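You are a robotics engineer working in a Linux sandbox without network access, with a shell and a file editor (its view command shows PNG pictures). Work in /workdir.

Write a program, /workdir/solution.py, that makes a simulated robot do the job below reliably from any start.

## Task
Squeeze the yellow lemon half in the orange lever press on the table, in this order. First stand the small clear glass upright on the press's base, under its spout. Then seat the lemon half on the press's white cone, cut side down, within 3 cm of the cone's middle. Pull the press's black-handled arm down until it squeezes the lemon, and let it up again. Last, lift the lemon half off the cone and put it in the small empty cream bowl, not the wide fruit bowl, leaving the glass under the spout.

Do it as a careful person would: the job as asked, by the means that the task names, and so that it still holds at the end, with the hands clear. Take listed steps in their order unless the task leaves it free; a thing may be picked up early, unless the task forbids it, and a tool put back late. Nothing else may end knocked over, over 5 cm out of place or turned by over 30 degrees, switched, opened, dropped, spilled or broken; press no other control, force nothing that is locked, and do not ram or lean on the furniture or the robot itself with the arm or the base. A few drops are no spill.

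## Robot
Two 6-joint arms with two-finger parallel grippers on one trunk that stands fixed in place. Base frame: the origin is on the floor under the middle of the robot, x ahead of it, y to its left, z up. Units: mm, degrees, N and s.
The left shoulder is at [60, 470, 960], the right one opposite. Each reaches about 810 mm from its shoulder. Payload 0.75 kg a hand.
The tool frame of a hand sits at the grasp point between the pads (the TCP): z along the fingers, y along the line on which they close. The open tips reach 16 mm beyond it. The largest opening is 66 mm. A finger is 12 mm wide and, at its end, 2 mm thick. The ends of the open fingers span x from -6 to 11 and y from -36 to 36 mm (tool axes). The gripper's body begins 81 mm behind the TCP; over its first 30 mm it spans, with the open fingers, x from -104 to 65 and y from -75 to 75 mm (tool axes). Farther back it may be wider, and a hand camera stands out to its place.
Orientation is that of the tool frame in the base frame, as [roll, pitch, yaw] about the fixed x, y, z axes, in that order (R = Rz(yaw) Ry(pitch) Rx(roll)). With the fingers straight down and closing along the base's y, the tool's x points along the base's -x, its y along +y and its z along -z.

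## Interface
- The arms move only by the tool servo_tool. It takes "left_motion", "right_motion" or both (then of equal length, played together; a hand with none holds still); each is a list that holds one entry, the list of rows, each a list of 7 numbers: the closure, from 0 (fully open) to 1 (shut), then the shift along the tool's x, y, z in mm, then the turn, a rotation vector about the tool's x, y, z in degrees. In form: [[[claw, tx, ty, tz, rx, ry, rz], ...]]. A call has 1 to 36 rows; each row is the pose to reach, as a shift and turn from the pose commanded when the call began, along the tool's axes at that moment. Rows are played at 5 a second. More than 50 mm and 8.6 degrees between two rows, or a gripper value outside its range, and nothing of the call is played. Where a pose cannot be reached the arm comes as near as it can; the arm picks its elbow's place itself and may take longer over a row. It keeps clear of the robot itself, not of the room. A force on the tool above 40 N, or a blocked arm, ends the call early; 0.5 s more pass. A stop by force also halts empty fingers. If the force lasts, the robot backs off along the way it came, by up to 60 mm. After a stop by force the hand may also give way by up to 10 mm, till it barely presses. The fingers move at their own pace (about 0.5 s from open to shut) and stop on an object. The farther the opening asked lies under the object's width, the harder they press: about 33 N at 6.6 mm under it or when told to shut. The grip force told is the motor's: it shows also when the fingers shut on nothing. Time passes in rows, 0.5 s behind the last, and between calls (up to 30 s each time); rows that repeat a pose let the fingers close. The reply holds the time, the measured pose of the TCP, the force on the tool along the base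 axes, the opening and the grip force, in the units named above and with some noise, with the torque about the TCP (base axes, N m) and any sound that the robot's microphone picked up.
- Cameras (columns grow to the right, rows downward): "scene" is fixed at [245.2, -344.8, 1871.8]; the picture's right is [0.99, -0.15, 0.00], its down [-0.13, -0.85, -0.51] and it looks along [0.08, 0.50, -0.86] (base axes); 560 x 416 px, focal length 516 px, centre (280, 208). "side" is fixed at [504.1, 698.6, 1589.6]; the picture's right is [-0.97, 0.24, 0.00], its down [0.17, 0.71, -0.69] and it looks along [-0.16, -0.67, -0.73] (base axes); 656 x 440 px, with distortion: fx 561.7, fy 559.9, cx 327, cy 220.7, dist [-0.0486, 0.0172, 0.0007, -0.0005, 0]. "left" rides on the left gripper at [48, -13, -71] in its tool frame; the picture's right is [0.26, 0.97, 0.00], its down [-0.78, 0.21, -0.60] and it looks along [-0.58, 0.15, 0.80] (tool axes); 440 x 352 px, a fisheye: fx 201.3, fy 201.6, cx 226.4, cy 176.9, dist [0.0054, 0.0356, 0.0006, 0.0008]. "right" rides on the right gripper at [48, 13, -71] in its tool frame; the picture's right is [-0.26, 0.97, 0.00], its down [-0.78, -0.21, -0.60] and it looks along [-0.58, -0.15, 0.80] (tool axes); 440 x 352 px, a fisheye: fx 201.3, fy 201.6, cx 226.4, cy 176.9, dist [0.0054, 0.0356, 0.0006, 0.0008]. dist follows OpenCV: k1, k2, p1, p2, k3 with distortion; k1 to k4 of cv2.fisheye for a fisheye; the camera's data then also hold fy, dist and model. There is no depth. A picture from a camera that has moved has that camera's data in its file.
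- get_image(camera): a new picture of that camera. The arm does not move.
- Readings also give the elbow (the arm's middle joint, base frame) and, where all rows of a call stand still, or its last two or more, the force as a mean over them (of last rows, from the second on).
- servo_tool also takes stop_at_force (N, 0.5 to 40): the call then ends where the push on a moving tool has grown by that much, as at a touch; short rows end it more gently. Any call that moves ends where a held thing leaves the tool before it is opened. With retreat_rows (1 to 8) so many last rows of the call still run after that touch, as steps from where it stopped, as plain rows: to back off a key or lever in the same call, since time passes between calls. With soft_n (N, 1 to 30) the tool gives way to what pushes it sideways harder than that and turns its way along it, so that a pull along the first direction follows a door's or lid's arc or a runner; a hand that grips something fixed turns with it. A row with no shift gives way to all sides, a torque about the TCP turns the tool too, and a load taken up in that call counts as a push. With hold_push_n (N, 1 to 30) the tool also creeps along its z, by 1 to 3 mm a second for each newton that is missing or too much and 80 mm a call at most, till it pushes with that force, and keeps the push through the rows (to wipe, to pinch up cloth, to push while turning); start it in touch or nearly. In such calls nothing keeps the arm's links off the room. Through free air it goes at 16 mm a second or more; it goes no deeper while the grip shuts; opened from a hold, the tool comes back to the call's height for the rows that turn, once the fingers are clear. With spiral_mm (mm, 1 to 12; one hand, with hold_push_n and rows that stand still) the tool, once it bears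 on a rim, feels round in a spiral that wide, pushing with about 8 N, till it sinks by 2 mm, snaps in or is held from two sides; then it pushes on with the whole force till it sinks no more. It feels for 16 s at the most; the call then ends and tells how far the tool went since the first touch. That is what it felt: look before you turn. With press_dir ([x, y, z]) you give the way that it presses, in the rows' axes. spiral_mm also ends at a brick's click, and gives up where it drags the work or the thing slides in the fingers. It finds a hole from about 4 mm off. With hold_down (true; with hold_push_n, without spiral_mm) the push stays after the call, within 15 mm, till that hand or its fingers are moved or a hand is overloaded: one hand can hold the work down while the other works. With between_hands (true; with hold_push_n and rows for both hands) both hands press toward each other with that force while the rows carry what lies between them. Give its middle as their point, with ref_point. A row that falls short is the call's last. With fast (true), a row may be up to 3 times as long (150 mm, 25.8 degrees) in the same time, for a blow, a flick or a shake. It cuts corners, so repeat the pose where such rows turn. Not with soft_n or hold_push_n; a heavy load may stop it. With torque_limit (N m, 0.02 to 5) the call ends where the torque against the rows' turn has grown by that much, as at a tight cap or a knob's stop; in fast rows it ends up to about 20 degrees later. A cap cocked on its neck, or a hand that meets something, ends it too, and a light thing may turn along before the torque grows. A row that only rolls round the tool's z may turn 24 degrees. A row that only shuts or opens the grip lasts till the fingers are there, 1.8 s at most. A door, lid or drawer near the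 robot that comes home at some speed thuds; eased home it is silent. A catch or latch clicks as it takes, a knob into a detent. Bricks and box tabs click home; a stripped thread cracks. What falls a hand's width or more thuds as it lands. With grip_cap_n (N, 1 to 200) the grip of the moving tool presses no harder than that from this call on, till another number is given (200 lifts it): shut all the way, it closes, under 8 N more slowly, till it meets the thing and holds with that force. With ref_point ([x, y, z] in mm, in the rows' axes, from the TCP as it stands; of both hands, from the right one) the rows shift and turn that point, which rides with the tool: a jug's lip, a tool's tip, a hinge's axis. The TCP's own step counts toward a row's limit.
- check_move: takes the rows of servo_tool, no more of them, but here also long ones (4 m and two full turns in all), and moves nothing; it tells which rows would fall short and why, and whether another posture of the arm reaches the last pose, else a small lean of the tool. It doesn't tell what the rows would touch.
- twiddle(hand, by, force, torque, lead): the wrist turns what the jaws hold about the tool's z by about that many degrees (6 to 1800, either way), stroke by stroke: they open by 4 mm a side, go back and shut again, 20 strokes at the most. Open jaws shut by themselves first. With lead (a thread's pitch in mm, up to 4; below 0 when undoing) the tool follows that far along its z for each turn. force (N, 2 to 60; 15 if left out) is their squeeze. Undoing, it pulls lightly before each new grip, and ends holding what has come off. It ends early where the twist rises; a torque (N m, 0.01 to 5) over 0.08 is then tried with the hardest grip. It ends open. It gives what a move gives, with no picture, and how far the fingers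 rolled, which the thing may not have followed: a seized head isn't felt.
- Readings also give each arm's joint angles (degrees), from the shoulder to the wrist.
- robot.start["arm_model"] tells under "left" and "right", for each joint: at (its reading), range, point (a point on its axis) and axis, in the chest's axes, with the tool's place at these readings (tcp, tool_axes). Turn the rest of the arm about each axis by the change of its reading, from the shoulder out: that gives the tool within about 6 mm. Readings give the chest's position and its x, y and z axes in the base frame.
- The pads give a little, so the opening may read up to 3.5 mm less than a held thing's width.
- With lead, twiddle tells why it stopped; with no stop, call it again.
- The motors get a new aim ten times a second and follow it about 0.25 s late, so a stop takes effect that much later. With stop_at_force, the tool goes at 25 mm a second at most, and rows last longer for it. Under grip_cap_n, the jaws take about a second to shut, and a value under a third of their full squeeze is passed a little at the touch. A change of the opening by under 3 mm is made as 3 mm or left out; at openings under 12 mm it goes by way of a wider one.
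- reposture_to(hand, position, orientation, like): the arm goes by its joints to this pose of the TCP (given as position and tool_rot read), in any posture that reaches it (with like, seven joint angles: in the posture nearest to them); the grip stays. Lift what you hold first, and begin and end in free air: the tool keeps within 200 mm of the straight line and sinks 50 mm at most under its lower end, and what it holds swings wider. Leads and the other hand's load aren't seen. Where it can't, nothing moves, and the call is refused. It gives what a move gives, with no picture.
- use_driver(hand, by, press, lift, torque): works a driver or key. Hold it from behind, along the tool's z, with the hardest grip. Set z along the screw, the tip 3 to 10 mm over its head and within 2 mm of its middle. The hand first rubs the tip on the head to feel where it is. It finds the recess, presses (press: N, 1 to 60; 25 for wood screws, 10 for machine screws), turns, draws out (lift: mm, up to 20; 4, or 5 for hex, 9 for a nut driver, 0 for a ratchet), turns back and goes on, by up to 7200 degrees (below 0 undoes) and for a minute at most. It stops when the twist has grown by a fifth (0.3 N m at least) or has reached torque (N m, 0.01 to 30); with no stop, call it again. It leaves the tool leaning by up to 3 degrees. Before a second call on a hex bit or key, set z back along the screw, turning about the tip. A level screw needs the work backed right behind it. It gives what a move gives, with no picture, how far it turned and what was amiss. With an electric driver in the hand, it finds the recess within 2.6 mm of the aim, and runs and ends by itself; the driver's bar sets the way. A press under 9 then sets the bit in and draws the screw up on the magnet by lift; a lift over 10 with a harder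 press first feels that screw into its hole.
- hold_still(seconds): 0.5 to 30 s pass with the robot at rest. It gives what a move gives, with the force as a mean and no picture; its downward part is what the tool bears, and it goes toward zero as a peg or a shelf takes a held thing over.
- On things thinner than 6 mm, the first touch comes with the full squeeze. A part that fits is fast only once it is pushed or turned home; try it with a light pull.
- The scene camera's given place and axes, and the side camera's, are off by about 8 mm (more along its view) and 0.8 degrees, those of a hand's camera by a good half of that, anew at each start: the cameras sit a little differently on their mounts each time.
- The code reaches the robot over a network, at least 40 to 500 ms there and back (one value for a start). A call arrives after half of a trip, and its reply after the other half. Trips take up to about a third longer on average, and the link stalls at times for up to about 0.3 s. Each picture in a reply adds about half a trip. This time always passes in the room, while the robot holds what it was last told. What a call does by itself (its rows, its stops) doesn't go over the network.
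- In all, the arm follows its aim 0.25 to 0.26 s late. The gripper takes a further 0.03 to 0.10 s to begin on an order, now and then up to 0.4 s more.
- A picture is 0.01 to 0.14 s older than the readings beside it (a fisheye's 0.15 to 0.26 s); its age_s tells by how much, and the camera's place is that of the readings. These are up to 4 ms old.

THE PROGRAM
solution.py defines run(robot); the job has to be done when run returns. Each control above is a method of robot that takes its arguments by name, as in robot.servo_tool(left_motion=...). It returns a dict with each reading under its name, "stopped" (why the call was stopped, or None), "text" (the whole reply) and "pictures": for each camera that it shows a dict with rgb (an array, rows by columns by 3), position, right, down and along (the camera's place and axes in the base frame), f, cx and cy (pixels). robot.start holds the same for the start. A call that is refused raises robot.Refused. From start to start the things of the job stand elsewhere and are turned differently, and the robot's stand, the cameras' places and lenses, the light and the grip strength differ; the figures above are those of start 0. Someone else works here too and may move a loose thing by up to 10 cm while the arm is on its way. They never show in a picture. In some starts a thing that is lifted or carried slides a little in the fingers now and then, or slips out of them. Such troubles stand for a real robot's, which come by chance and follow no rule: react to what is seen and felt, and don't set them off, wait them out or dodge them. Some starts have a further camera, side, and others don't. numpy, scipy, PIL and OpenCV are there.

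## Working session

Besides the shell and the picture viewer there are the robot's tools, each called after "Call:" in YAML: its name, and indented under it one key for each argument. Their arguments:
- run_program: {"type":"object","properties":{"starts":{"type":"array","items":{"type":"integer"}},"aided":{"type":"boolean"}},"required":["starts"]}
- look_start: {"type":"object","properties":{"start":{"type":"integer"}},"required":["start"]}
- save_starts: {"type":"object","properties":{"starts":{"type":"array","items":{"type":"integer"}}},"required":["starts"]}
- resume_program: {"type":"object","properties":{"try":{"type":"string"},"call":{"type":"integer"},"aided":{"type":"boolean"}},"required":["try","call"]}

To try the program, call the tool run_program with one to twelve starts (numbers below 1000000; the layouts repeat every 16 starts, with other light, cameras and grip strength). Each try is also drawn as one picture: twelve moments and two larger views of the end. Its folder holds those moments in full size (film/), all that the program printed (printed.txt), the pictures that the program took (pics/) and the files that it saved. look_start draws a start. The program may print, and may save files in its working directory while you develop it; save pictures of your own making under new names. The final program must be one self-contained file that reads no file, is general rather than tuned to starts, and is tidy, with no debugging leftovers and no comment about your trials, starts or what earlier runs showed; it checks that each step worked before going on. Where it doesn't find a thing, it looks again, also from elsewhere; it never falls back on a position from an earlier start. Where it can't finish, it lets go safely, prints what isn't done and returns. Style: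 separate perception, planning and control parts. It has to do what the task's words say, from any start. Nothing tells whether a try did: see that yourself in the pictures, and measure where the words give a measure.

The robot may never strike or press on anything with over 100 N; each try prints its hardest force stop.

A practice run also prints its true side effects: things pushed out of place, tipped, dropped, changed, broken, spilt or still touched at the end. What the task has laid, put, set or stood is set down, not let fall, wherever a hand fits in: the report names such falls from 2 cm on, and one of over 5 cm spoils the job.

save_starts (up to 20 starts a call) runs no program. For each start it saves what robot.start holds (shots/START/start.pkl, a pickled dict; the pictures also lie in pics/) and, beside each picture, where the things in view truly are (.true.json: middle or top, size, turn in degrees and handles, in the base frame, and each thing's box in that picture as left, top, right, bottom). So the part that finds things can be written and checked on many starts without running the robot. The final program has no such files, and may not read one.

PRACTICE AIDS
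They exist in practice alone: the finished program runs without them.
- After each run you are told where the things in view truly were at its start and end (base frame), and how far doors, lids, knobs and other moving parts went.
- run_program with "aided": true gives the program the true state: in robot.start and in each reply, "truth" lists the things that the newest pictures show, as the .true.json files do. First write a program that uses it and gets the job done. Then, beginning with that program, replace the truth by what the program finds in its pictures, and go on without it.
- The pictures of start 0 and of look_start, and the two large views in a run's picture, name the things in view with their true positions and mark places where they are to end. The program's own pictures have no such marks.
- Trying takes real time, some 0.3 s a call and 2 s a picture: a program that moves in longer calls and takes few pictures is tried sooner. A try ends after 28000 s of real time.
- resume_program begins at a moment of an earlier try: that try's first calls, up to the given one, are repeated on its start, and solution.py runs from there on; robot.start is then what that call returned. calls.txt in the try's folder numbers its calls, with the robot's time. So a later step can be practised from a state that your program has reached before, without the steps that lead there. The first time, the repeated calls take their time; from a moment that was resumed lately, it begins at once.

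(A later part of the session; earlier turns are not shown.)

```bash
cd /workdir && cat dev/x1.py dev/x5.py dev/rl.py dev/vw.py dev/t7.py dev/load.py dev/t13.py; ls runs; cat runs/011_start1/printed.txt | head -80
```

```text
def run(robot):
    arms = {side: Arm(robot, side) for side in ("left", "right")}
    survey = Survey(Camera(robot.start["pictures"]["scene"]))
    lay = Layout(survey.press(), survey.glasses()[0], survey.lemon(), survey.bowl())
    print('layout', lay.press.position, lay.glass, lay.lemon, lay.bowl)
    arm = arms['left']; r = arm.reach
    def tr(n):
        t = robot.truth.get(n)
        if t: print('   TRUTH', n, {k: t[k] for k in ('centre', 'tilt', 'foot_top_z', 'now') if k in t})
    az = azimuth_of(lay.press.position - arm.kinematics.shoulder)
    arm.travel(Pose(lay.press.position - 230 * heading(az) + 290 * UP, tool_axes(az, 15)), Room(lay))
    v = arm.look(lay.press)
    for name, shape in (('glass', glass_outline), ('lemon', lemon_outline), ('bowl', bowl_outline)):
        p = v.locate(shape, getattr(lay, name), 10)
        if p is not None: setattr(lay, name, p)
    m, g, az = plan_glass(r, lay); print('glass plan', m, g.tilt, g.tool.position, az)
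    arm.travel(glass_pick_way(g, lay.glass, az)[0], Room(lay))
    lay.glass = arm.look(lay.press).locate(glass_outline, lay.glass, 10)
    arm.open_to(PINCH_OPENING)
    arm.move(glass_pick_way(g, lay.glass, az)[1])
    p = arm.look(lay.press).locate(glass_outline, lay.glass, 4)
    if p is not None: lay.glass = p
    goal = glass_pick_way(g, lay.glass, az)[2]
    arm.move(goal, step=10); print('goal', goal.position, arm.pose.position); arm.settle(goal)
    arm.look(lay.press).locate(glass_outline, lay.glass, 3); tr('juice glass')
    arm.grip(25)
    held = arm.pose.inverse().then(Pose(lay.glass))
    m, way, az = plan_glass_carry(r, lay, g, arm.pose)
    arm.move(way[0], step=8); arm.look(lay.press).locate(glass_outline, arm.pose.then(held).position, 4); tr('juice glass')
    arm.move(*way[1:3], step=12); arm.look(lay.press).locate(glass_outline, arm.pose.then(held).position, 4); tr('juice glass')
    arm.move(way[3], step=8); arm.look(lay.press); arm.settle(way[3]); tr('juice glass')
    down = g.at(lay.stand - 3 * UP, az)
    arm.move(down, step=3, touching=True); print('down', down.position, arm.pose.position); arm.look(lay.press); tr('juice glass')
    arm.open_to(16)
    arm.move(arm.pose.then(Pose(-60 * UP)), step=10)
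    lay.glass = lay.stand
    arm.open_to(66)
    arm.move(backed(arm.pose, 40, 30)); arm.look(lay.press).locate(glass_outline, lay.glass, 6); tr('juice glass')
    m, g, az = plan_lemon(r, lay); print('lemon plan', m, g.tilt, g.tool.position, az)
    arm.travel(lemon_pick_way(g, lay.lemon, az)[0], Room(lay))
    lay.lemon = arm.look(lay.press).locate(lemon_outline, lay.lemon, 12)
    arm.move(lemon_pick_way(g, lay.lemon, az)[1], step=14)
    lay.lemon = arm.look(lay.press).locate(lemon_outline, lay.lemon, 4)
    goal = lemon_pick_way(g, lay.lemon, az)[2]
    arm.move(goal.shifted(6 * UP), step=8); print('goal', goal.position, arm.pose.position)
    p = arm.look(lay.press).locate(lemon_outline, lay.lemon, 3); tr('lemon half')
    if p is not None: lay.lemon = p
    goal = lemon_pick_way(g, lay.lemon, az)[2]
    arm.settle(goal); print('goal', goal.position, arm.pose.position)
    arm.look(lay.press).locate(lemon_outline, lay.lemon, 3); tr('lemon half')
    arm.grip(20)
    held = arm.pose.inward(lay.lemon); ball = (arm.pose.inward(lay.lemon + 10 * UP), 33)
    arm.move(arm.pose.shifted(20 * UP), step=6); arm.look(lay.press, ball).locate(lemon_outline, arm.pose.outward(held), 3); tr('lemon half')
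    arm.move(arm.pose.shifted(50 * UP), step=12)
    az, m = plan_lemon_seat(r, lay, g); way = lemon_seat_way(g, lay, az); lay.lemon = None
    arm.travel(way[0], Room(lay)); arm.look(lay.press, ball); tr('lemon half')
    arm.move(way[1], step=12); arm.look(lay.press, ball); tr('lemon half')
    arm.settle(way[2].shifted(8 * UP))
    for dz in (2, -3, -8):
        arm.move(way[2].shifted(dz * UP), step=3, touching=True); print('down', way[2].position + dz * UP, arm.pose.position); arm.look(lay.press, ball); tr('lemon half')
    arm.open_to(66)
    arm.move(way[1], way[0], step=10); lay.lemon = lay.cone
    arm.look(lay.press).locate(lemon_outline, lay.lemon, 5); tr('lemon half')
    grip, m = plan_lever(r, lay); print('lever', m, grip)
    at = lambda lean: lay.lever(lean).then(grip)
    arm.travel(at(LEVER_REST).then(Pose(-65 * UP)), Room(lay)); arm.look(lay.press)
    arm.move(at(LEVER_REST), step=12); arm.look(lay.press); arm.settle(at(LEVER_REST), 2)
    arm.grip(15)
    def lean():
        p = lay.lever(0).inward(arm.pose.then(grip.inverse()).outward(HANDLE_AT * UP)); return round(np.degrees(np.arctan2(-p[0], p[2])), 1), round(np.hypot(p[0], p[2])), round(p[1])
    prev = LEVER_REST
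    for l in (30, 45, 60, 70, 76, 82, 88, 94, 100, 60, LEVER_REST):
        arm.move(*[at(x) for x in np.linspace(prev, l, int(abs(l - prev) / 4) + 2)[1:]], touching=True); prev = l
        print('lean', l, lean()); robot.get_image(camera='scene'); tr('citrus press arm'); tr('lemon half'); tr('reamer cone')
    arm.open_to(66)
    arm.move(at(LEVER_REST).then(Pose(-65 * UP))); robot.get_image(camera='scene'); tr('citrus press arm')
def run(robot):
    R = Rig(robot); arm, lay, fwd, left = R.arm, R.lay, R.fwd, R.left
    R.tr('start')
    A = turn(-33 * fwd); n = A @ UP; down = A @ left
    goal = lambda: Pose(lay.cone + 5 * down + 0.5 * n, A).then(R.held.inverse())
    arm.move(arm.pose.shifted(10 * UP), goal().shifted(14 * UP), step=8); R.tr('above')
    arm.move(goal().shifted(5 * UP), step=4)
    arm.move(goal().shifted(-3 * UP), step=4, touching=True); R.tr('down')
    arm.move(goal().shifted(-6 * UP), step=4, touching=True); R.tr('down')
    arm.move(arm.pose, step=4, touching=True); R.tr('eased')
    arm.open_to(61); R.tr('open')
    arm.open_to(66); R.tr('open')
    robot.hold_still(seconds=4); R.tr('later')
    for k in range(4):
        arm.move(arm.pose.then(Pose(-7 * UP)), step=3); R.tr('back')
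    robot.hold_still(seconds=10); R.tr('later')
import pickle, numpy as np, io, cv2
from load import M
from ov import *
from geo import tile, press_truth
np.set_printoptions(precision=1,suppress=True,linewidth=200)
class U(pickle.Unpickler):
    def find_class(s,m,n):
        if hasattr(M,n) and not m.startswith('numpy'): return getattr(M,n)
        return super().find_class(m,n)
def log(run): return {e['n']:e for e in U(open(f'/workdir/runs/{run}/log.pkl','rb')).load()}
def view(e,**k):
    S=e['state']; eye=M.HandEye.__new__(M.HandEye); eye.given_mount=M.Pose(*S['given']); eye.mount_shifts=list(S['shifts']); eye.bias=S['bias'].copy(); eye.fixed_at=S['fixed'] and M.Pose(*S['fixed'])
    return M.HandView(eye,e['pic'],S['opening'],M.Pose(*S['press']),*S['a'],**S['k'])
import pickle, sys, numpy as np, cv2
sys.path.insert(0,'/workdir/dev')
from geo import tile
run=sys.argv[1]; L=pickle.load(open(f'/workdir/runs/{run}/log.pkl','rb')); want=[int(x) for x in sys.argv[4:]]; k=float(sys.argv[3]); ims=[]
for e in L:
    if e['kind']!='pic' or (want and e['n'] not in want): continue
    im=cv2.resize(np.asarray(e['pic']['rgb']),None,fx=k,fy=k,interpolation=cv2.INTER_CUBIC)
    for uv,sh,ma,_ in e.get('fits',[]):
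        for p,s,m in zip((uv+0.5)*k-0.5,sh,ma):
            if s: cv2.circle(im,tuple(np.round(p*16).astype(int)),int(13*k),(0,255,0) if m else (255,0,255),-1,cv2.LINE_AA,4)
    if e['cam'] in('left','right'): im=np.ascontiguousarray(im[::-1,::-1])
    cv2.putText(im,str(e['n']),(5,22),0,0.7,(255,255,0),2); ims.append(im)
tile(ims,int(sys.argv[2]),'/workdir/v/m.png')
from geo import start, press_truth, tile
import numpy as np, sys, time
from load import M
for s in map(int,sys.argv[2:]):
    st,T=start(s); t=time.time(); S=M.Survey(M.Camera(st['pictures'][sys.argv[1]])); c,a=press_truth(T)
    p=S.press(); off=np.zeros(2) if p is None else p.position[:2]-c
    f=lambda q,n: None if q is None else (q[:2]-off-T[n]['centre'][:2]).round().astype(int).tolist()
    print(s,'press',None if p is None else (off.round().tolist(),round(float(M.azimuth_of(p.axes[:,0])-np.degrees(a)),1)),'lemon',f(S.lemon(),'lemon half'),'bowl',f(S.bowl(),'dessert bowl'),'glass',[f(g,'juice glass') for g in S.glasses()],round(time.time()-t,1))
import glob, sys, types
src=''.join(open(f).read() for f in sorted(glob.glob('/workdir/src/*.py')))
M=types.ModuleType('M'); sys.modules['M']=M; exec(compile(src,'sol','exec'),M.__dict__)
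open('/workdir/dev/sol_all.txt','w').write(src)
from geo import start, tile, Rot, press_truth
import numpy as np, pickle, sys, time
from load import M
np.set_printoptions(precision=0,suppress=True,linewidth=200)
def rd(r,h): return M.Pose(np.array(r[h+'_position'],float),Rot.from_euler('xyz',r[h+'_tool_rot'],degrees=True).as_matrix())
def setup(s):
    st,T=start(s); c,a=press_truth(T); f=lambda n:np.r_[T[n]['centre'][:2],745.]
    lay=M.Layout(M.Pose(np.r_[c,745.],M.turn([0,0,np.degrees(a)])),f('juice glass'),f('lemon half'),f('dessert bowl'))
    R={h:M.Reach(M.Kinematics(st['arm_model'][h],np.array(st['chest position'])),M.HandEye(rd(st,h),st['pictures'][h])) for h in ('left','right')}
    return st,lay,R
if __name__=='__main__':
  for s in map(int,sys.argv[1:]):
    st,lay,R=setup(s); t=time.time(); o=f'{s}'
    for h in R:
        m,g,az=M.plan_glass(R[h],lay)
        if m>0: c=M.plan_glass_carry(R[h],lay,g,g.at(lay.glass,az)); o+=f' {h[0]} {m:.2f} t{g.tilt} s{np.sign(g.tool.position[1]):.0f} az{az:.0f}>{c[2]:.0f} z{c[1][0].position[2]:.0f}'
    o+=f' [{time.time()-t:.1f}s]'; lay.glass=lay.stand; r=R['left']
    m,g,az=M.plan_lemon(r,lay)
    if m>0: c=M.plan_lemon_seat(r,lay,g); o+=f' | lemon {m:.2f} t{g.tilt} az{az:.0f}>{c[0]:.0f} ({c[1]:.2f}) {r.joints(g.at(lay.lemon,az))}'
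    lay.lemon=lay.cone; g,m=M.plan_lever(r,lay)
    if g: o+=f' | lever {m:.2f} z{g.axes[:,2]*100} x{g.axes[2,0]:.0f} {r.joints(lay.lever(17.5).then(g))} {r.joints(lay.lever(95).then(g))}'
    print(o,f'[{time.time()-t:.1f}s]')
002_start3
003_start1
003_start9
004_start1
004_start13
004_start24
005_start1
005_start3
006_start1
007_start1
008_start1
009_start1
010_start1
011_start1
  #1 view press=True 23/24 bias=[-14.9  11.3  -0.3  -3.3   1.3   0.2] mount=[-0.1 -0.  -1.5] tool=[523.9 159.8 955.1]
   TRUTH start {'centre': [539.0, 151.0, 951.0], 'tilt': 5} -0.0 seen fwd/left/up [ 1.9  0.5 -0.4] lean fwd/left [-2.6  2.6] support 18.49 31 32
  #2 t=113.9 l rows=3 p=[539.4, 147.9, 960.9] F=[-16.2, 18.3, -2.6] w=56.2 gf=15.5  
  #3 view press=True 22/24 bias=[-14.8  11.1  -0.2  -3.2   1.2   0.2] mount=[-0.1 -0.  -1.5] tool=[524.7 158.6 959.9]
   TRUTH above {'centre': [540.0, 150.0, 956.0], 'tilt': 2} -0.0 seen fwd/left/up [ 1.4 -0.   4.1] lean fwd/left [-0.3  0. ] support 23.12 30 32
  #4 t=117.1 l rows=6 p=[539.4, 148.6, 956.7] F=[-1.6, 2.4, -1.9] w=56.2 gf=15.1  
  #5 view press=True 23/24 bias=[-14.7  11.3  -0.1  -3.2   1.2   0.2] mount=[-0.1 -0.  -1.5] tool=[524.4 159.2 955.7]
   TRUTH h 3.0 {'centre': [540.0, 151.0, 952.0], 'tilt': 2} -0.0 seen fwd/left/up [ 1.5  0.9 -0.1] lean fwd/left [-0.4 -0.9] support 18.92 29 32
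      want [ 0.   -0.14  0.04  0.    0.    0.  ] got [-0.02 -0.48 -0.07  0.01  0.24  0.19] trims [ 0.01  0.19 -0.15 -0.2   0.    0.04  0.02  0.07  0.01 -0.08  0.01  0.1 ]
  #6 t=120.3 l rows=6 p=[539.2, 145.7, 963.6] F=[2.1, -3.1, -3.1] w=56.2 gf=15.7  
  #7 view press=True 23/24 bias=[-14.7  11.    0.1  -3.2   1.2   0.2] mount=[-0.1 -0.  -1.5] tool=[524.6 156.3 963. ]
   TRUTH h 3.0 {'centre': [540.0, 148.0, 959.0], 'tilt': 2} -0.0 seen fwd/left/up [ 0.1 -1.9  7.2] lean fwd/left [-0.4  0.1] support 26.22 30 32
      want [-0.04  0.19 -0.14  0.    0.    0.  ] got [-0.16  0.24 -0.89 -0.1   0.33  0.09] trims [ 0.1   0.18  0.45 -0.2   0.    0.04  0.05  0.03  0.24 -0.08  0.01  0.1 ]
  #8 t=123.5 l rows=6 p=[539.3, 148.8, 957.2] F=[11.1, -13.8, -0.7] w=56.2 gf=15.5  
  #9 view press=True 23/24 bias=[-14.7  11.4  -0.1  -3.2   1.1   0.2] mount=[-0.1 -0.  -1.5] tool=[524.3 159.5 956.4]
   TRUTH h 3.0 {'centre': [540.0, 151.0, 952.0], 'tilt': 2} -0.0 seen fwd/left/up [1.7 1.3 0.6] lean fwd/left [-0.4 -0.8] support 19.58 29 32
      want [ 0.19  0.13  1.07  0.   -0.65  0.  ] got [ 0.21  0.09  1.29 -0.   -0.68 -0.02] trims [ 0.09  0.19  0.38 -0.2   0.03  0.04  0.03  0.07  0.06 -0.08  0.02  0.1 ]
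  #10 t=126.7 l rows=6 p=[539.4, 148.8, 959.2] F=[-7.0, 7.6, -1.3] w=56.0 gf=15.3  
  #11 view press=True 23/24 bias=[-14.8  11.1  -0.1  -3.2   1.1   0.2] mount=[-0.1 -0.  -1.5] tool=[524.4 159.5 958.2]
   TRUTH h 1.5 {'centre': [540.0, 151.0, 954.0], 'tilt': 2} -0.0 seen fwd/left/up [1.6 1.2 2.3] lean fwd/left [-0.3 -0.9] support 21.29 29 32
      want [-0.07 -0.08 -0.23  0.    0.    0.  ] got [ 0.01  0.   -0.31 -0.    0.3   0.14] trims [ 0.03  0.13  0.45 -0.2   0.03  0.04  0.01  0.05  0.09 -0.08  0.02  0.1 ]
  #12 t=129.9 l rows=6 p=[539.2, 148.6, 956.7] F=[11.9, -15.6, 0.4] w=56.0 gf=15.3  
  #13 view press=True 23/24 bias=[-14.8  11.1   0.1  -3.2   1.1   0.2] mount=[-0.1 -0.  -1.5] tool=[524.1 159.1 956. ]
   TRUTH h 1.5 {'centre': [540.0, 151.0, 952.0], 'tilt': 2} -0.0 seen fwd/left/up [1.3 0.8 0.1] lean fwd/left [-0.3 -0.2] support 19.13 28 32
      want [ 0.    0.21  0.58  0.   -0.77 -0.78] got [-0.02  0.04  0.49  0.03 -0.49 -0.91] trims [ 0.03  0.18  0.47 -0.2  -0.19  0.14  0.01  0.19  0.16 -0.08 -0.07  0.14]
  #14 t=133.2 l rows=6 p=[538.9, 149.1, 956.7] F=[1.2, -1.8, 1.4] w=56.0 gf=14.7  
  #15 view press=True 23/24 bias=[-14.8  11.2  -0.3  -3.2   1.1   0.2] mount=[-0.1 -0.  -1.5] tool=[523.8 159.5 955.9]
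   TRUTH h 0.6 {'centre': [539.0, 151.0, 952.0], 'tilt': 2} -0.0 seen fwd/left/up [1.3 1.3 0. ] lean fwd/left [-0.3 -0.2] support 19.01 29 32
      want [ 0.   -0.11 -0.2   0.    0.    0.  ] got [-0.01  0.02 -0.    0.    0.15 -0.02] trims [ 0.03  0.08  0.32 -0.2  -0.19  0.14  0.01  0.15  0.1  -0.08 -0.07  0.14]
  #16 t=136.4 l rows=6 p=[539.3, 148.3, 957.6] F=[-2.9, 1.1, 0.2] w=56.0 gf=15.0  
  #17 view press=True 23/24 bias=[-14.7  11.3  -0.   -3.2   1.1   0.2] mount=[-0.1 -0.  -1.5] tool=[524.5 159.  956.7]
   TRUTH h 0.1 {'centre': [540.0, 151.0, 953.0], 'tilt': 2} -0.0 seen fwd/left/up [1.7 0.6 0.8] lean fwd/left [-0.4 -0.4] support 19.76 27 32
      want [ 0.   -0.23 -0.35  0.    0.    0.  ] got [-0.02 -0.3  -0.61  0.03  0.34  0.18] trims [ 0.03  0.13  0.52 -0.2  -0.19  0.14  0.01  0.17  0.18 -0.08 -0.07  0.14]
  #18 t=139.6 l rows=6 p=[538.3, 147.6, 956.2] F=[-3.1, 4.6, -1.4] w=56.0 gf=15.0  
  #19 view press=True 23/24 bias=[-14.8  11.   -0.3  -3.2   1.1   0.2] mount=[-0.1 -0.  -1.5] tool=[523.4 158.5 955.1]
   TRUTH h -0.2 {'centre': [539.0, 150.0, 951.0], 'tilt': 2} -0.0 seen fwd/left/up [ 0.3  0.8 -0.8] lean fwd/left [-0.3 -0.7] support 18.19 28 32
      want [-0.06 -0.19 -0.07  0.    0.    0.  ] got [-0.11 -0.16 -0.03 -0.01  0.25  0.12] trims [ 0.08  0.11  0.49 -0.2  -0.19  0.14  0.03  0.16  0.17 -0.08 -0.07  0.14]
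  #20 t=142.9 l rows=3 p=[538.1, 147.5, 955.7] F=[-0.5, 0.3, 0.1] w=66.0 gf=0.0  
  #21 view press=True 23/24 bias=[-14.7  10.9  -0.2  -3.2   1.    0.2] mount=[-0.1 -0.  -1.5] tool=[523.2 158.3 954.8]
   TRUTH open {'centre': [539.0, 150.0, 951.0], 'tilt': 0} -0.0 seen fwd/left/up [-1.6  0.4 -0.8] lean fwd/left [2.5 0.2] support 18.07 27 32
  #22 view press=True 23/24 bias=[-14.8  11.2  -0.2  -3.1   1.1   0.2] mount=[-0.1 -0.  -1.5] tool=[523.1 158.5 954.9]
   TRUTH later {'centre': [539.0, 150.0, 951.0], 'tilt': 0} -0.0 seen fwd/left/up [-1.8  0.4 -0.7] lean fwd/left [2.4 0.1] support 18.16 27 32
  #23 t=153.2 l rows=11 p=[518.6, 136.8, 974.5] F=[3.3, -1.3, -8.5] w=66.0 gf=0.1  
  #24 view press=True 22/25 bias=[-14.8  11.2   0.1  -3.    1.1   0.2] mount=[-0.1 -0.  -1.5] tool=[503.4 147.5 974.1]
   TRUTH back {'centre': [539.0, 150.0, 951.0], 'tilt': 0} -0.0 seen fwd/left/up [-24.9   3.1  15.1] lean fwd/left [-2. -8.] support 34.22 9 32
  #25 view press=True 25/26 bias=[-14.7  10.8   0.2  -3.    1.    0.3] mount=[-0.1 -0.  -1.5] tool=[503.2 146.3 979.2]
   TRUTH later {'centre': [539.0, 150.0, 951.0], 'tilt': 0} -0.0 seen fwd/left/up [-26.7   1.3  19.2] lean fwd/left [-5.8 -6.6] support 40.29 7 32
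cpu 7.5
```

```bash
cd /workdir && cat runs/005_start1/printed.txt; cat dev/t18.py; cat shots/1/pics/*scene*.true.json | head -c 3000
```

```text
layout [528.7 162.3 745. ] [474.  31. 745.] [291. -17. 745.] [374.9 334.7 745. ]
  #1 t=5.2 l rows=13 p=[335.7, 288.7, 1032.4] F=[2.3, 0.0, 6.7] w=66.0 gf=0.1  
  #2 view press=True 105/116 bias=[-11.2  13.    3.5  -1.9   0.8   1.4] mount=[-0.1  0.  -1.5] tool=[ 324.3  302.  1035.6]
     locate glass_outline 0/0 shift=[0. 0. 0.] -> None
     locate lemon_outline 31/33 shift=[ 4.2 -3.9  0. ] -> [295.2 -20.9 745. ]
     locate bowl_outline 48/48 shift=[ 0.8 -0.   0.3] -> [375.7 334.7 745. ]
glass plan 0.6235893917806011 46 [-2.9 31.8 82. ] 10.0
  #3 t=20.8 l rows=18 p=[410.7, 38.2, 898.7] F=[-5.7, 14.6, 2.7] w=66.0 gf=0.0  
  #4 view press=True 62/63 bias=[-17.1  11.4   0.6  -3.1   1.9   0.7] mount=[-0.1 -0.  -1.4] tool=[393.4  48.4 899.1]
     locate glass_outline 55/77 shift=[ 1.  -2.5  0.1] -> [475.   28.5 745. ]
  #5 t=23.8 l rows=3 p=[410.4, 37.1, 899.1] F=[-4.1, 7.9, 1.8] w=30.0 gf=0.0  
  #6 t=25.7 l rows=5 p=[472.0, 46.6, 872.4] F=[-10.4, 17.4, 2.9] w=30.0 gf=0.0  
  #7 view press=True 32/35 bias=[-17.3  10.7   0.8  -3.3   2.    0.7] mount=[-0.1 -0.  -1.4] tool=[454.1  56.9 872.7]
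     locate glass_outline 37/58 shift=[-2.2 -0.8  0.7] -> [472.7  27.7 745. ]
  #8 t=28.9 l rows=6 p=[482.4, 47.7, 828.8] F=[-9.9, 16.9, 4.2] w=30.0 gf=0.1  
goal [464.4  58.5 827. ] [465.1  58.4 828.8]
  #9 t=30.2 l rows=2 p=[482.5, 46.7, 827.9] F=[-8.1, 13.3, 5.0] w=30.0 gf=0.1  
  #10 t=31.6 l rows=2 p=[481.6, 46.3, 827.5] F=[8.7, -12.0, -0.6] w=30.0 gf=0.4  
  #11 t=33.0 l rows=2 p=[480.4, 49.8, 822.9] F=[7.7, -15.0, -2.1] w=30.0 gf=0.2  
  #12 t=34.3 l rows=2 p=[482.6, 48.7, 828.7] F=[0.6, -2.6, -1.8] w=30.0 gf=0.0  
  #13 view press=True 23/26 bias=[-17.9  10.3   0.3  -3.3   2.    0.8] mount=[-0.1 -0.  -1.4] tool=[464.3  58.9 828.3]
     locate glass_outline 28/58 shift=[-1.9 -0.1  0.7] -> None
   TRUTH juice glass {'centre': [481.0, 16.0, 790.0], 'tilt': 0, 'foot_top_z': [745.0, 835.0]}
  #14 t=38.4 l rows=6 p=[482.9, 47.8, 829.9] F=[1.9, -1.3, 0.6] w=8.4 gf=21.0  
  #15 t=40.3 l rows=4 p=[481.1, 49.5, 837.9] F=[4.2, -7.5, -9.9] w=6.8 gf=24.0  
  #16 view press=False 14/15 bias=[-17.9  10.3   0.3  -3.3   2.    0.8] mount=[-0.1 -0.  -1.4] tool=[463.   59.5 837.9]
     locate glass_outline 27/56 shift=[ 2.2 -0.6  0.1] -> None
   TRUTH juice glass {'centre': [483.0, 20.0, 797.0], 'tilt': 6, 'foot_top_z': [748.0, 847.0]}
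  #17 t=45.8 l rows=17 p=[374.9, 185.1, 854.7] F=[5.8, -7.6, -3.2] w=6.0 gf=26.2  
  #18 view press=True 32/45 bias=[-18.8  12.6  -0.5  -2.4   2.2   1.2] mount=[-0.1 -0.  -1.4] tool=[355.6 197.6 853.5]
     locate glass_outline 31/57 shift=[ 6.6 -1.4  0.5] -> None
   TRUTH juice glass {'centre': [379.0, 156.0, 813.0], 'tilt': 10, 'foot_top_z': [760.0, 865.0]}
  #19 t=49.3 l rows=7 p=[424.5, 180.8, 862.9] F=[-7.8, 7.7, 3.5] w=6.0 gf=26.2  
  #20 view press=True 29/44 bias=[-19.   12.   -0.3  -2.6   2.1   1.1] mount=[-0.1 -0.  -1.4] tool=[405.4 192.6 862.1]
  #21 t=52.0 l rows=3 p=[422.0, 181.5, 853.5] F=[-6.3, 10.1, 2.4] w=6.0 gf=26.1  
   TRUTH juice glass {'centre': [430.0, 150.0, 822.0], 'tilt': 11, 'foot_top_z': [769.0, 875.0]}
  #22 t=54.3 l rows=6 p=[424.7, 179.7, 851.1] F=[-3.2, 2.6, 15.7] w=6.0 gf=26.3  
down [403.4 194.2 839. ] [405.7 191.7 850.8]
  #23 view press=True 32/44 bias=[-19.3  12.1  -0.8  -2.5   2.2   1.1] mount=[-0.1 -0.  -1.4] tool=[405.2 191.7 849.9]
   TRUTH juice glass {'centre': [430.0, 149.0, 810.0], 'tilt': 11, 'foot_top_z': [757.0, 863.0]}
  #24 t=56.9 l rows=3 p=[422.8, 181.8, 841.6] F=[0.3, 1.1, 4.9] w=16.0 gf=0.0  
  #25 t=59.5 l rows=8 p=[379.2, 177.2, 880.0] F=[8.5, -11.7, -7.4] w=16.0 gf=0.1  
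  #26 t=61.4 l rows=3 p=[378.5, 178.0, 881.1] F=[6.3, -12.6, -6.3] w=66.0 gf=0.0  
  #27 t=63.1 l rows=4 p=[339.9, 171.3, 911.5] F=[7.9, -13.0, -6.4] w=66.0 gf=0.1  
  #28 view press=True 69/77 bias=[-20.3  13.7  -0.3  -2.9   2.3   0.9] mount=[-0.1 -0.  -1.5] tool=[318.7 185.2 910.7]
     locate glass_outline 54/75 shift=[14.4  0.4  2.6] -> [426.1 163.7 760. ]
   TRUTH juice glass {'centre': [441.0, 151.0, 806.0], 'tilt': 0, 'foot_top_z': [761.0, 851.0]}
lemon plan 1.0 52 [-5.3  0.  17.4] -90.0
  #29 t=72.0 l rows=31 p=[319.6, 26.3, 854.2] F=[2.8, -2.3, 4.6] w=66.0 gf=0.1  
  #30 view press=False 0/0 bias=[-20.3  13.7  -2.9  -2.9   2.3   0.9] mount=[-0.1 -0.  -1.5] tool=[299.5  41.4 850.3]
     locate lemon_outline 33/34 shift=[-15.2  -2.7   0.1] -> [280.1 -23.7 745. ]
  #31 t=75.3 l rows=7 p=[299.6, -10.7, 796.9] F=[-6.4, 10.4, 8.1] w=66.0 gf=0.0  
  #32 view press=False 0/0 bias=[-20.3  13.7  -2.9  -2.9   2.3   0.9] mount=[-0.1 -0.  -1.5] tool=[279.9   3.8 793. ]
     locate lemon_outline 30/33 shift=[ 2.8  1.8 -2.6] -> [282.8 -21.9 745. ]
  #33 t=78.4 l rows=6 p=[304.6, -29.9, 768.5] F=[-7.4, 10.7, 7.7] w=66.0 gf=0.0  
goal [282.8 -16.6 762.4] [284.3 -16.2 768.2]
  #34 view press=False 0/0 bias=[-20.3  13.7  -0.3  -2.9   2.3   0.9] mount=[-0.1 -0.  -1.5] tool=[284.5 -15.1 766.7]
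     locate lemon_outline 13/32 shift=[ 1.3  1.9 -2. ] -> None
   TRUTH lemon half {'centre': [307.0, -32.0, 763.0], 'tilt': 0, 'foot_top_z': [745.0, 781.0]}
  #35 t=80.8 l rows=2 p=[303.3, -31.6, 764.5] F=[-4.0, 6.7, 7.0] w=66.0 gf=0.0  
  #36 t=82.2 l rows=2 p=[301.9, -28.8, 760.8] F=[2.8, -2.0, 2.8] w=66.0 gf=0.4  
  #37 t=83.5 l rows=2 p=[302.2, -29.6, 761.1] F=[-4.5, 5.5, -3.1] w=66.0 gf=0.1  
  #38 t=85.0 l rows=2 p=[303.0, -30.6, 762.2] F=[5.4, -7.1, -7.5] w=66.0 gf=0.1  
goal [282.8 -16.6 762.4] [282.7 -16.9 761.9]
  #39 view press=False 0/0 bias=[-20.3  13.7  -0.3  -2.9   2.3   0.9] mount=[-0.1 -0.  -1.5] tool=[282.8 -15.6 761. ]
     locate lemon_outline 13/32 shift=[ 0.7  1.8 -2.2] -> None
   TRUTH lemon half {'centre': [307.0, -32.0, 763.0], 'tilt': 0, 'foot_top_z': [745.0, 781.0]}
  #40 t=88.4 l rows=6 p=[302.9, -30.2, 762.3] F=[5.3, -6.6, 0.0] w=57.2 gf=15.5  
  #41 t=90.4 l rows=5 p=[301.3, -28.4, 774.2] F=[8.4, -10.7, -12.7] w=56.2 gf=15.9  
  #42 view press=False 0/0 bias=[-20.3  13.7  -0.3  -2.9   2.3   0.9] mount=[-0.1 -0.  -1.5] tool=[281.  -13.1 773.3]
     locate lemon_outline 0/0 shift=[0. 0. 0.] -> None
   TRUTH lemon half {'centre': [305.0, -30.0, 775.0], 'tilt': 2, 'foot_top_z': [756.0, 794.0]}
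  #43 t=93.3 l rows=6 p=[300.6, -28.4, 824.2] F=[9.4, -12.3, -10.8] w=56.2 gf=15.6  
  #44 t=100.4 l rows=30 p=[439.6, 88.5, 942.6] F=[-10.9, 18.4, -2.5] w=56.2 gf=15.5  
  #45 t=102.9 l rows=8 p=[477.2, 110.1, 1002.3] F=[-10.7, 19.2, -2.7] w=56.2 gf=15.5  
  #46 view press=True 37/45 bias=[-15.5  11.3   0.1  -3.2   1.2   0.2] mount=[-0.1 -0.  -1.5] tool=[ 461.5  120.7 1001.7]
   TRUTH lemon half {'centre': [478.0, 112.0, 998.0], 'tilt': 7, 'foot_top_z': [975.0, 1020.0]}
  #47 t=106.4 l rows=8 p=[532.3, 143.7, 970.9] F=[-14.4, 15.3, -0.1] w=56.2 gf=15.3  
  #48 view press=True 26/27 bias=[-15.   11.2  -0.1  -3.2   1.    0.5] mount=[-0.1 -0.  -1.5] tool=[517.4 154.5 970. ]
   TRUTH lemon half {'centre': [533.0, 146.0, 966.0], 'tilt': 6, 'foot_top_z': [945.0, 988.0]}
  #49 t=109.0 l rows=3 p=[539.7, 148.9, 962.6] F=[0.7, -3.9, 5.6] w=56.2 gf=14.9  
  #50 t=110.8 l rows=4 p=[539.0, 149.1, 956.4] F=[3.0, -2.5, 5.5] w=56.2 gf=15.1  
down [524.1 159.7 956.4] [524.  160.3 956.3]
  #51 view press=True 23/24 bias=[-14.9  11.2  -0.3  -3.2   1.1   0.5] mount=[-0.1 -0.  -1.5] tool=[523.8 159.7 955.1]
   TRUTH lemon half {'centre': [540.0, 151.0, 951.0], 'tilt': 5, 'foot_top_z': [930.0, 973.0]}
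  #52 t=113.5 l rows=3 p=[539.7, 148.8, 955.9] F=[0.7, -3.6, 7.8] w=56.2 gf=15.3  
down [524.1 159.7 951.4] [524.8 160.  955.6]
  #53 view press=True 23/24 bias=[-14.8  11.2  -0.5  -3.2   1.1   0.5] mount=[-0.1 -0.  -1.5] tool=[524.7 159.4 954.8]
   TRUTH lemon half {'centre': [541.0, 151.0, 951.0], 'tilt': 4, 'foot_top_z': [930.0, 972.0]}
  #54 t=116.7 l rows=5 p=[540.3, 148.5, 954.9] F=[3.4, -4.6, 10.2] w=56.0 gf=14.6  
down [524.1 159.7 946.4] [525.5 159.7 954.4]
  #55 view press=True 24/25 bias=[-15.   11.2   0.4  -3.3   1.1   0.5] mount=[-0.1 -0.  -1.5] tool=[525.3 159.2 954.4]
   TRUTH lemon half {'centre': [542.0, 151.0, 950.0], 'tilt': 3, 'foot_top_z': [931.0, 969.0]}
  #56 t=119.4 l rows=3 p=[539.3, 147.6, 948.0] F=[2.9, -3.4, 5.2] w=65.6 gf=0.0  
  #57 t=122.7 l rows=12 p=[474.4, 109.9, 984.1] F=[1.0, 1.3, -7.5] w=65.6 gf=0.1  
  #58 view press=True 59/64 bias=[-15.8  11.5  -0.3  -3.2   1.2   0.4] mount=[-0.1 -0.  -1.5] tool=[458.6 121.  983.3]
     locate lemon_outline 1/32 shift=[ 1.7 -3.5 -0.4] -> None
   TRUTH lemon half {'centre': [573.0, 178.0, 929.0], 'tilt': 34, 'foot_top_z': [894.0, 965.0]}
lever 0.6372430444659792 Pose(position=array([  0. ,  -5.9, 207. ]), axes=array([[ 0. , -1. ,  0. ],
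       [-0.2, -0. , -1. ],
       [ 1. ,  0. , -0.2]]))
  #59 t=132.0 l rows=34 p=[457.3, 169.8, 1152.1] F=[21.3, -9.2, 9.4] w=65.6 gf=0.0  
  #60 t=136.0 l rows=15 p=[556.0, 210.0, 1196.6] F=[-23.4, 1.7, -10.1] w=65.6 gf=0.0  
  #61 view press=True 62/76 bias=[-11.1  15.4   8.7  -2.5   1.3   1.1] mount=[-0.1 -0.  -1.5] tool=[ 545.6  226.3 1205.2]
  #62 t=139.6 l rows=8 p=[559.4, 141.0, 1163.4] F=[-24.2, 7.2, -6.6] w=65.6 gf=0.1  
  #63 view press=True 47/70 bias=[-11.4  16.3  10.   -2.6   1.3   0.9] mount=[-0.1  0.  -1.5] tool=[ 548.4  157.6 1173.3]
  #64 t=144.9 l rows=6 p=[558.8, 138.2, 1163.9] F=[1.4, 1.4, 4.8] w=19.6 gf=14.2  
  #65 t=146.9 l rows=5 p=[518.4, 138.0, 1146.6] F=[19.1, -5.8, 6.7] w=19.6 gf=13.8  
lean 30 (np.float64(29.9), 209, -2)
   TRUTH citrus press arm {'centre': [553.0, 150.0, 1086.0], 'now': 12.3}
   TRUTH lemon half {'centre': [573.0, 178.0, 929.0], 'tilt': 33, 'foot_top_z': [894.0, 965.0]}
   TRUTH reamer cone {'centre': [540.0, 150.0, 914.0], 'now': -0.0}
  #67 t=149.5 l rows=5 p=[475.2, 137.9, 1115.0] F=[14.5, -4.8, 3.4] w=19.6 gf=13.7  
lean 45 (np.float64(44.6), 210, -3)
   TRUTH citrus press arm {'centre': [527.0, 150.0, 1064.0], 'now': 27.5}
   TRUTH lemon half {'centre': [573.0, 178.0, 929.0], 'tilt': 33, 'foot_top_z': [894.0, 965.0]}
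   TRUTH reamer cone {'centre': [540.0, 150.0, 914.0], 'now': -0.0}
  #69 t=152.1 l rows=5 p=[441.6, 137.8, 1071.1] F=[13.9, -5.3, 1.0] w=19.6 gf=13.7  
lean 60 (np.float64(59.8), 210, -3)
   TRUTH citrus press arm {'centre': [506.0, 150.0, 1034.0], 'now': 43.4}
   TRUTH lemon half {'centre': [573.0, 178.0, 929.0], 'tilt': 33, 'foot_top_z': [894.0, 965.0]}
   TRUTH reamer cone {'centre': [540.0, 150.0, 914.0], 'now': -0.0}
  #71 t=154.5 l rows=4 p=[427.3, 139.1, 1040.1] F=[5.4, -6.9, 6.5] w=19.6 gf=13.8  
lean 70 (np.float64(69.2), 209, -2)
   TRUTH citrus press arm {'centre': [498.0, 151.0, 1014.0], 'now': 53.4}
   TRUTH lemon half {'centre': [573.0, 179.0, 929.0], 'tilt': 33, 'foot_top_z': [894.0, 965.0]}
   TRUTH reamer cone {'centre': [540.0, 150.0, 914.0], 'now': -0.0}
  #73 t=156.7 l rows=3 p=[421.6, 139.1, 1020.4] F=[5.1, -7.3, 5.9] w=19.8 gf=14.0  
lean 76 (np.float64(74.8), 209, -2)
   TRUTH citrus press arm {'centre': [495.0, 151.0, 1000.0], 'now': 59.4}
   TRUTH lemon half {'centre': [573.0, 179.0, 929.0], 'tilt': 33, 'foot_top_z': [894.0, 965.0]}
   TRUTH reamer cone {'centre': [540.0, 150.0, 914.0], 'now': -0.0}
  #75 t=158.8 l rows=3 p=[417.5, 138.6, 999.4] F=[6.4, -8.4, 7.5] w=19.8 gf=13.7  
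lean 82 (np.float64(80.7), 208, -3)
   TRUTH citrus press arm {'centre': [493.0, 150.0, 986.0], 'now': 65.5}
   TRUTH lemon half {'centre': [573.0, 178.0, 929.0], 'tilt': 33, 'foot_top_z': [894.0, 965.0]}
   TRUTH reamer cone {'centre': [540.0, 150.0, 914.0], 'now': -0.0}
  #77 t=160.9 l rows=3 p=[416.5, 138.7, 978.4] F=[6.0, -10.1, 8.1] w=19.8 gf=13.7  
lean 88 (np.float64(86.6), 207, -3)
   TRUTH citrus press arm {'centre': [493.0, 150.0, 973.0], 'now': 71.6}
   TRUTH lemon half {'centre': [573.0, 178.0, 929.0], 'tilt': 33, 'foot_top_z': [894.0, 965.0]}
   TRUTH reamer cone {'centre': [540.0, 150.0, 914.0], 'now': -0.0}
  #79 t=163.1 l rows=3 p=[417.3, 138.7, 956.6] F=[-7.9, -3.1, 8.1] w=19.8 gf=14.1  
lean 94 (np.float64(92.7), 206, -3)
   TRUTH citrus press arm {'centre': [494.0, 150.0, 959.0], 'now': 77.8}
   TRUTH lemon half {'centre': [573.0, 178.0, 929.0], 'tilt': 33, 'foot_top_z': [893.0, 965.0]}
   TRUTH reamer cone {'centre': [540.0, 150.0, 914.0], 'now': -0.0}
  #81 t=166.0 l rows=3 p=[419.1, 138.4, 956.3] F=[-16.7, 8.1, 24.3] w=21.2 gf=15.2  
lean 100 (np.float64(92.9), 204, -3)
   TRUTH citrus press arm {'centre': [494.0, 150.0, 958.0], 'now': 78.0}
   TRUTH lemon half {'centre': [574.0, 178.0, 929.0], 'tilt': 33, 'foot_top_z': [893.0, 965.0]}
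   TRUTH reamer cone {'centre': [540.0, 150.0, 914.0], 'now': -0.0}
  #83 t=170.1 l rows=13 p=[442.1, 137.5, 1070.6] F=[-3.5, -3.7, -0.3] w=19.6 gf=12.9  
lean 60 (np.float64(59.8), 209, -4)
   TRUTH citrus press arm {'centre': [506.0, 150.0, 1034.0], 'now': 43.5}
   TRUTH lemon half {'centre': [574.0, 178.0, 929.0], 'tilt': 33, 'foot_top_z': [893.0, 965.0]}
   TRUTH reamer cone {'centre': [540.0, 150.0, 914.0], 'now': -0.0}
  #85 t=174.1 l rows=12 p=[559.1, 137.7, 1162.9] F=[-26.5, 5.9, -3.0] w=19.6 gf=13.7  
lean 17.5 (np.float64(17.7), 208, -2)
   TRUTH citrus press arm {'centre': [578.0, 150.0, 1098.0], 'now': -0.0}
   TRUTH lemon half {'centre': [574.0, 178.0, 929.0], 'tilt': 33, 'foot_top_z': [893.0, 965.0]}
   TRUTH reamer cone {'centre': [540.0, 150.0, 914.0], 'now': -0.0}
  #87 t=176.6 l rows=3 p=[561.2, 140.4, 1163.0] F=[-24.0, 4.7, -7.7] w=66.0 gf=0.1  
  #88 t=178.6 l rows=5 p=[561.7, 203.2, 1165.0] F=[19.6, -4.1, 0.9] w=66.0 gf=0.2  
   TRUTH citrus press arm {'centre': [578.0, 150.0, 1098.0], 'now': -0.0}
cpu 23.7
# bundle adjustment of the shapes on logged hand views
import sys; sys.path.insert(0,'dev')
from rl import *
from geo import start
import scipy.sparse as sp, scipy.sparse.linalg as spl
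np.set_printoptions(precision=2,suppress=True,linewidth=220)
M.CUT=0.;M.PX=0.;M.PY=0.;M.SINK=0.
names='LEMON_RADIUS LEMON_HEIGHT CUT PX PY DISC_RADIUS DISC_TOP DISC_BOTTOM BODY_LOW_RADIUS BODY_HIGH_RADIUS BAND_RADIUS BAND_TOP PLATE_FRONT PLATE_SIDE PLATE_EDGE POST_FRONT POST_BACK POST_SIDE GLASS_RIM GLASS_FOOT GLASS_HEIGHT GLASS_FLOOR GLASS_FLOOR_RADIUS BOWL_RADIUS BOWL_HEIGHT'.split()
prior=np.full(len(names),3.0); g0=np.array([getattr(M,n) for n in names]); g0[0]=30.85; prior[0]=0.3; prior[3:5]=0.3
def setg(g):
    for n,v in zip(names,g): setattr(M,n,float(v))
V=[]
for run in sys.argv[1:]:
    s=int(run.split('start')[1]); st,T=start(s%16); c,a=press_truth(T)
    P=M.Pose(np.r_[c,745.],M.turn([0,0,np.degrees(a)]))
    for n,e in log(run).items():
        if 'state' not in e: continue
        v=view(e)
        if not v.sees_press: continue
        tr=e['truth']
        if abs(tr.get('reamer cone',{'now':0})['now'])>0.05: continue
        cam=P.then(v.press.inverse()).then(v.camera.pose); things=[]; 
        for name,shape,h in (('lemon half',lambda e:M.lemon_outline(e,72),18),('juice glass',M.glass_outline,45),('dessert bowl',M.bowl_outline,25.7)):
            t=tr.get(name)
            if t is None: continue
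            cen=np.array(t['centre'],float); tilt=t['tilt']
            if name=='juice glass' and tilt>0: continue
            if tilt>8: continue
            if t['foot_top_z'][0]==745: cen[2]=745+h
            px=v.picture.at(cam).project(cen[None])
            if not v.picture.frames(px,15)[0]: continue
            things.append(dict(name=name,shape=shape,h=h,cen=cen,tilt=tilt,sp=np.array([.4,.4,.1 if t['foot_top_z'][0]==745 else .3,max(tilt,.05),max(tilt,.05)])))
        v.press=P; v.held=None
        V.append(dict(id=(run,n),v=v,cam=cam,P=P,things=things,x=np.zeros(6+5*len(things)),sp=np.concatenate([[8,8,8,.7,.7,.7]]+[t['sp'] for t in things])))
print(len(V),'views')
def scene(d,x):
    v=d['v']; cam=v.picture.at(d['cam'].nudged(x[:6])); parts=[M.outline_at(M.press_outline,d['P'].shifted(np.array([M.PX,M.PY,0])*(d['id'][0].endswith('t1'))),cam)]; labels=['press']*len(parts[0].points)
    for k,t in enumerate(d['things']):
        y=x[6+5*k:11+5*k]; pose=M.Pose(t['cen']).nudged(np.r_[y,0]).then(M.Pose(((t['name']=='lemon half')*M.CUT-t['h'])*M.UP)); o=M.outline_at(t['shape'],pose,cam)
        o.shown&=~M.behind_press(d['P'].inward(o.points),d['P'].inward(cam.pose.position))
        if t['name']=='lemon half': parts[0].shown&=~M.behind_ball(parts[0].points,cam.pose.position,pose.outward(6*M.UP),33)
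        parts.append(o); labels+=[t['name']]*len(o.points)
    d['labels']=np.array(labels)
    return cam,M.Outline.join(parts)
g=g0.copy()
for it,(reach,exact) in enumerate(((7,0),(5,0),(4,0),(3,0),(2.5,1),(2,1),(2,1))):
    H=np.diag(prior**-2); b=-(g-g0)/prior**2; keep=[]
    for d in V:
        setg(g); F=M.EdgeFitter(lambda x:scene(d,x),d['sp'],d['v'].behind_hand)
        cam,ch,px,nm,sh,sl=F._linearise(d['x']); off,fo=F._edges(cam,ch,px,nm,float(reach),exact)
        A=np.einsum('ni,nij->nj',nm,sl); G=[]
        for k in range(len(g)):
            setg(g+0.02*np.eye(len(g))[k]); c2,o2=scene(d,d['x']); G.append(np.sum((c2.project(o2.points)-px)*nm,1)/0.02)
        G=np.array(G).T; noise=np.where(ch==M.GREY,1.2,.5)
        w=(sh&fo)/(1+(off/(0.35*reach))**2)/noise**2; w[np.abs(G).max(1)>20]=0; w[np.abs(A).max(1)>40]=0
        Hx=A.T@(w[:,None]*A)+np.diag(d['sp']**-2); bx=A.T@(w*off)-d['x']/d['sp']**2; C=G.T@(w[:,None]*A); Hi=np.linalg.inv(Hx)
        H+=G.T@(w[:,None]*G)-C@Hi@C.T; b+=G.T@(w*off)-C@Hi@bx; keep.append((Hi,bx,C)); d['res']=(off,sh,fo,d['labels'],ch)
    dg=np.linalg.solve(H,b); g=g+dg
    for d,(Hi,bx,C) in zip(V,keep): d['x']=d['x']+Hi@(bx-C.T@dg)
    print(it,g)
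for n,a,b_,s in zip(names,g0,g,np.sqrt(np.diag(np.linalg.inv(H)))): print('%-20s %7.2f -> %7.2f +- %.2f'%(n,a,b_,s))
for d in V:
    off,sh,fo,lab,ch=d['res']; print(d['id'],d['x'][:6],[e['tilt'] for e in d['things'] if e['name']=='lemon half'],*['%s %d/%d %.2f'%(l[:5],(sh&fo&(abs(off)<1.1)&(lab==l)).sum(),(sh&(lab==l)).sum(),np.median(abs(off[sh&fo&(lab==l)])) if (sh&fo&(lab==l)).any() else 0) for l in np.unique(lab)],d['x'][6:11])
setg(g); rows=[]
for d in V:
    for k,t in enumerate(d['things']):
        if t['name']!='lemon half': continue
        cam,o=scene(d,d['x']); off,sh,fo,lab,ch=d['res']; m=lab=='lemon half'; dist=np.linalg.norm(cam.pose.position-t['cen'])
        idx=np.flatnonzero(m); ok=(sh&fo)[idx]
        if dist<135 and d['id'][1] in (21,24,3): 
            print(d['id'],round(dist)); dome=idx[:72][ok[:72]]; cut=idx[72:][ok[72:]]
            print('  nz ',o.outwards[dome,2]); print('  res',off[dome]*dist/201); print('  cut',off[cut]*dist/201)
{"time_s": 0.0, "things": [{"name": "juice glass", "centre": [481.0, 16.0, 790.0], "size": [68.0, 66.0, 90.0], "yaw": -41.0, "tilt": 0, "foot_top_z": [745.0, 835.0], "box": [219, 182, 246, 217]}, {"name": "juice spout stand", "top": [423.0, 150.0, 760.0], "size": [80.0, 80.0], "yaw": -90.0}, {"name": "lemon half", "centre": [307.0, -32.0, 763.0], "size": [62.0, 62.0, 36.0], "yaw": -4.0, "tilt": 0, "foot_top_z": [745.0, 781.0], "box": [241, 259, 265, 283]}, {"name": "citrus press", "centre": [501.0, 150.0, 858.0], "size": [144.0, 262.0, 226.0], "yaw": -90.0, "tilt": 0, "foot_top_z": [745.0, 971.0], "box": [142, 114, 212, 248]}, {"name": "citrus press arm", "centre": [578.0, 150.0, 1098.0], "handles": [[557.0, 150.0, 1178.0]], "moves": "turns", "axis": [0.0, -1.0, 0.0], "pivot": [622.0, 150.0, 976.0], "now": -0.0, "shut_open":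 [0.0, 78.0], "box": [132, 76, 173, 120]}, {"name": "dessert bowl", "centre": [385.0, 321.0, 771.0], "size": [120.0, 117.0, 51.0], "yaw": -103.0, "tilt": 0, "foot_top_z": [745.0, 796.0], "box": [86, 215, 135, 262]}, {"name": "carrot baby food jar lid", "centre": [380.0, 560.0, 808.0], "size": [49.0, 49.0, 12.0], "yaw": -90.0, "tilt": 0, "foot_top_z": [802.0, 814.0], "box": [0, 230, 21, 251]}, {"name": "carrot baby food jar", "centre": [380.0, 560.0, 778.0], "size": [58.0, 58.0, 66.0], "yaw": -90.0, "tilt": 0, "foot_top_z": [745.0, 811.0], "box": [5, 232, 34, 258]}, {"name": "toddler spoon", "centre": [380.0, 450.0, 748.0], "size": [25.0, 125.0, 7.0], "yaw": 102.0, "tilt": 0, "foot_top_z": [745.0, 752.0], "box": [62, 223, 72, 269]}]}
```

```bash
cd /workdir && python3 dev/vw.py 005_start1 3 1.2 2 7 13 16 23 28 32 39 46 48 51 58; cat dev/geo.py | head -60
```

```text
import numpy as np, cv2, pickle, json, glob
from scipy.spatial.transform import Rotation as Rot
np.set_printoptions(precision=1, suppress=True, linewidth=200)
class Cam:
    def __init__(s, pic):
        s.rgb=pic['rgb']; s.p=np.array(pic['position'],float)
        R=np.array([pic['right'],pic['down'],pic['along']],float).T
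        u,_,vt=np.linalg.svd(R); s.R=u@vt
        s.fx=pic['f']; s.fy=pic.get('fy',pic['f']); s.cx=pic['cx']; s.cy=pic['cy']; s.model=pic.get('model'); s.d=np.array(pic.get('dist',[0]*5),float)
    def proj(s,P):
        q=(np.asarray(P,float)-s.p)@s.R
        if s.model=='fisheye':
            r=np.hypot(q[...,0],q[...,1])+1e-9; t=np.arctan2(r,q[...,2]); t2=t*t; k=s.d
            m=t*(1+t2*(k[0]+t2*(k[1]+t2*(k[2]+t2*k[3]))))/r
            x,y=q[...,0]*m,q[...,1]*m
        else:
            x,y=q[...,0]/q[...,2],q[...,1]/q[...,2]; k=s.d; r2=x*x+y*y; m=1+r2*(k[0]+r2*(k[1]+r2*k[4]))
            x,y=x*m+2*k[2]*x*y+k[3]*(r2+2*x*x), y*m+k[2]*(r2+2*y*y)+2*k[3]*x*y
        return np.stack([s.fx*x+s.cx,s.fy*y+s.cy],-1)
    def ray(s,uv):
        uv=np.asarray(uv,float); x=(uv[...,0]-s.cx)/s.fx; y=(uv[...,1]-s.cy)/s.fy; k=s.d
        if s.model=='fisheye':
            rd=np.hypot(x,y)+1e-9; t=rd.copy()
            for _ in range(20):
                t2=t*t; t=0.5*t+0.5*rd/(1+t2*(k[0]+t2*(k[1]+t2*(k[2]+t2*k[3]))))
            q=np.stack([x/rd*np.sin(t),y/rd*np.sin(t),np.cos(t)],-1)
        else:
            a,b=x.copy(),y.copy()
            for _ in range(10):
                r2=a*a+b*b; m=1+r2*(k[0]+r2*(k[1]+r2*k[4]))
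                a,b=(x-2*k[2]*a*b-k[3]*(r2+2*a*a))/m,(y-k[2]*(r2+2*b*b)-2*k[3]*a*b)/m
            q=np.stack([a,b,np.ones_like(a)],-1); q/=np.linalg.norm(q,axis=-1,keepdims=True)
        return q@s.R.T
    def onz(s,uv,z):
        d=s.ray(uv); return s.p+d*((z-s.p[2])/d[...,2])[...,None]
def circ(c,r,z,n=48):
    a=np.linspace(0,2*np.pi,n+1); return np.c_[c[0]+r*np.cos(a),c[1]+r*np.sin(a),np.full(n+1,z,float)]
def seg(a,b,n=12): return np.linspace(a,b,n)
def press_truth(T):
    pv=np.array(T['citrus press arm']['pivot'][:2]); st=np.array(T['juice spout stand']['top'][:2])
    u=(pv-st)/np.linalg.norm(pv-st); return (pv-82*u+st+117*u)/2, np.arctan2(u[1],u[0])
def toW(P,c,a):
    P=np.asarray(P,float); R=Rot.from_euler('z',a).as_matrix(); return P@R.T+[c[0],c[1],0]
def start(s):
    st=pickle.load(open(f'/workdir/shots/{s}/start.pkl','rb')); T={}
    for f in glob.glob(f'/workdir/shots/{s}/pics/*.true.json'):
        for t in json.load(open(f))['things']: T[t['name']]=t
    return st,T
def draw(cam,curves,k=2,col=(0,255,255),img=None):
    if img is None: img=cv2.resize(cam.rgb,None,fx=k,fy=k,interpolation=cv2.INTER_CUBIC)
    for c in curves:
        uv=(cam.proj(c)+0.5)*k-0.5
        if np.abs(uv).max()<1e4: cv2.polylines(img,[np.round(uv*16).astype(np.int32)],False,col,1,cv2.LINE_AA,4)
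    return img
def tile(ims,cols,out):
    H=max(i.shape[0] for i in ims); W=max(i.shape[1] for i in ims); rows=(len(ims)+cols-1)//cols
    m=np.zeros((H*rows,W*cols,3),np.uint8)
    for k,i in enumerate(ims): m[k//cols*H:k//cols*H+i.shape[0],k%cols*W:k%cols*W+i.shape[1]]=i if i.ndim==3 else i[...,None]
    cv2.imwrite(out,m[...,::-1])
```

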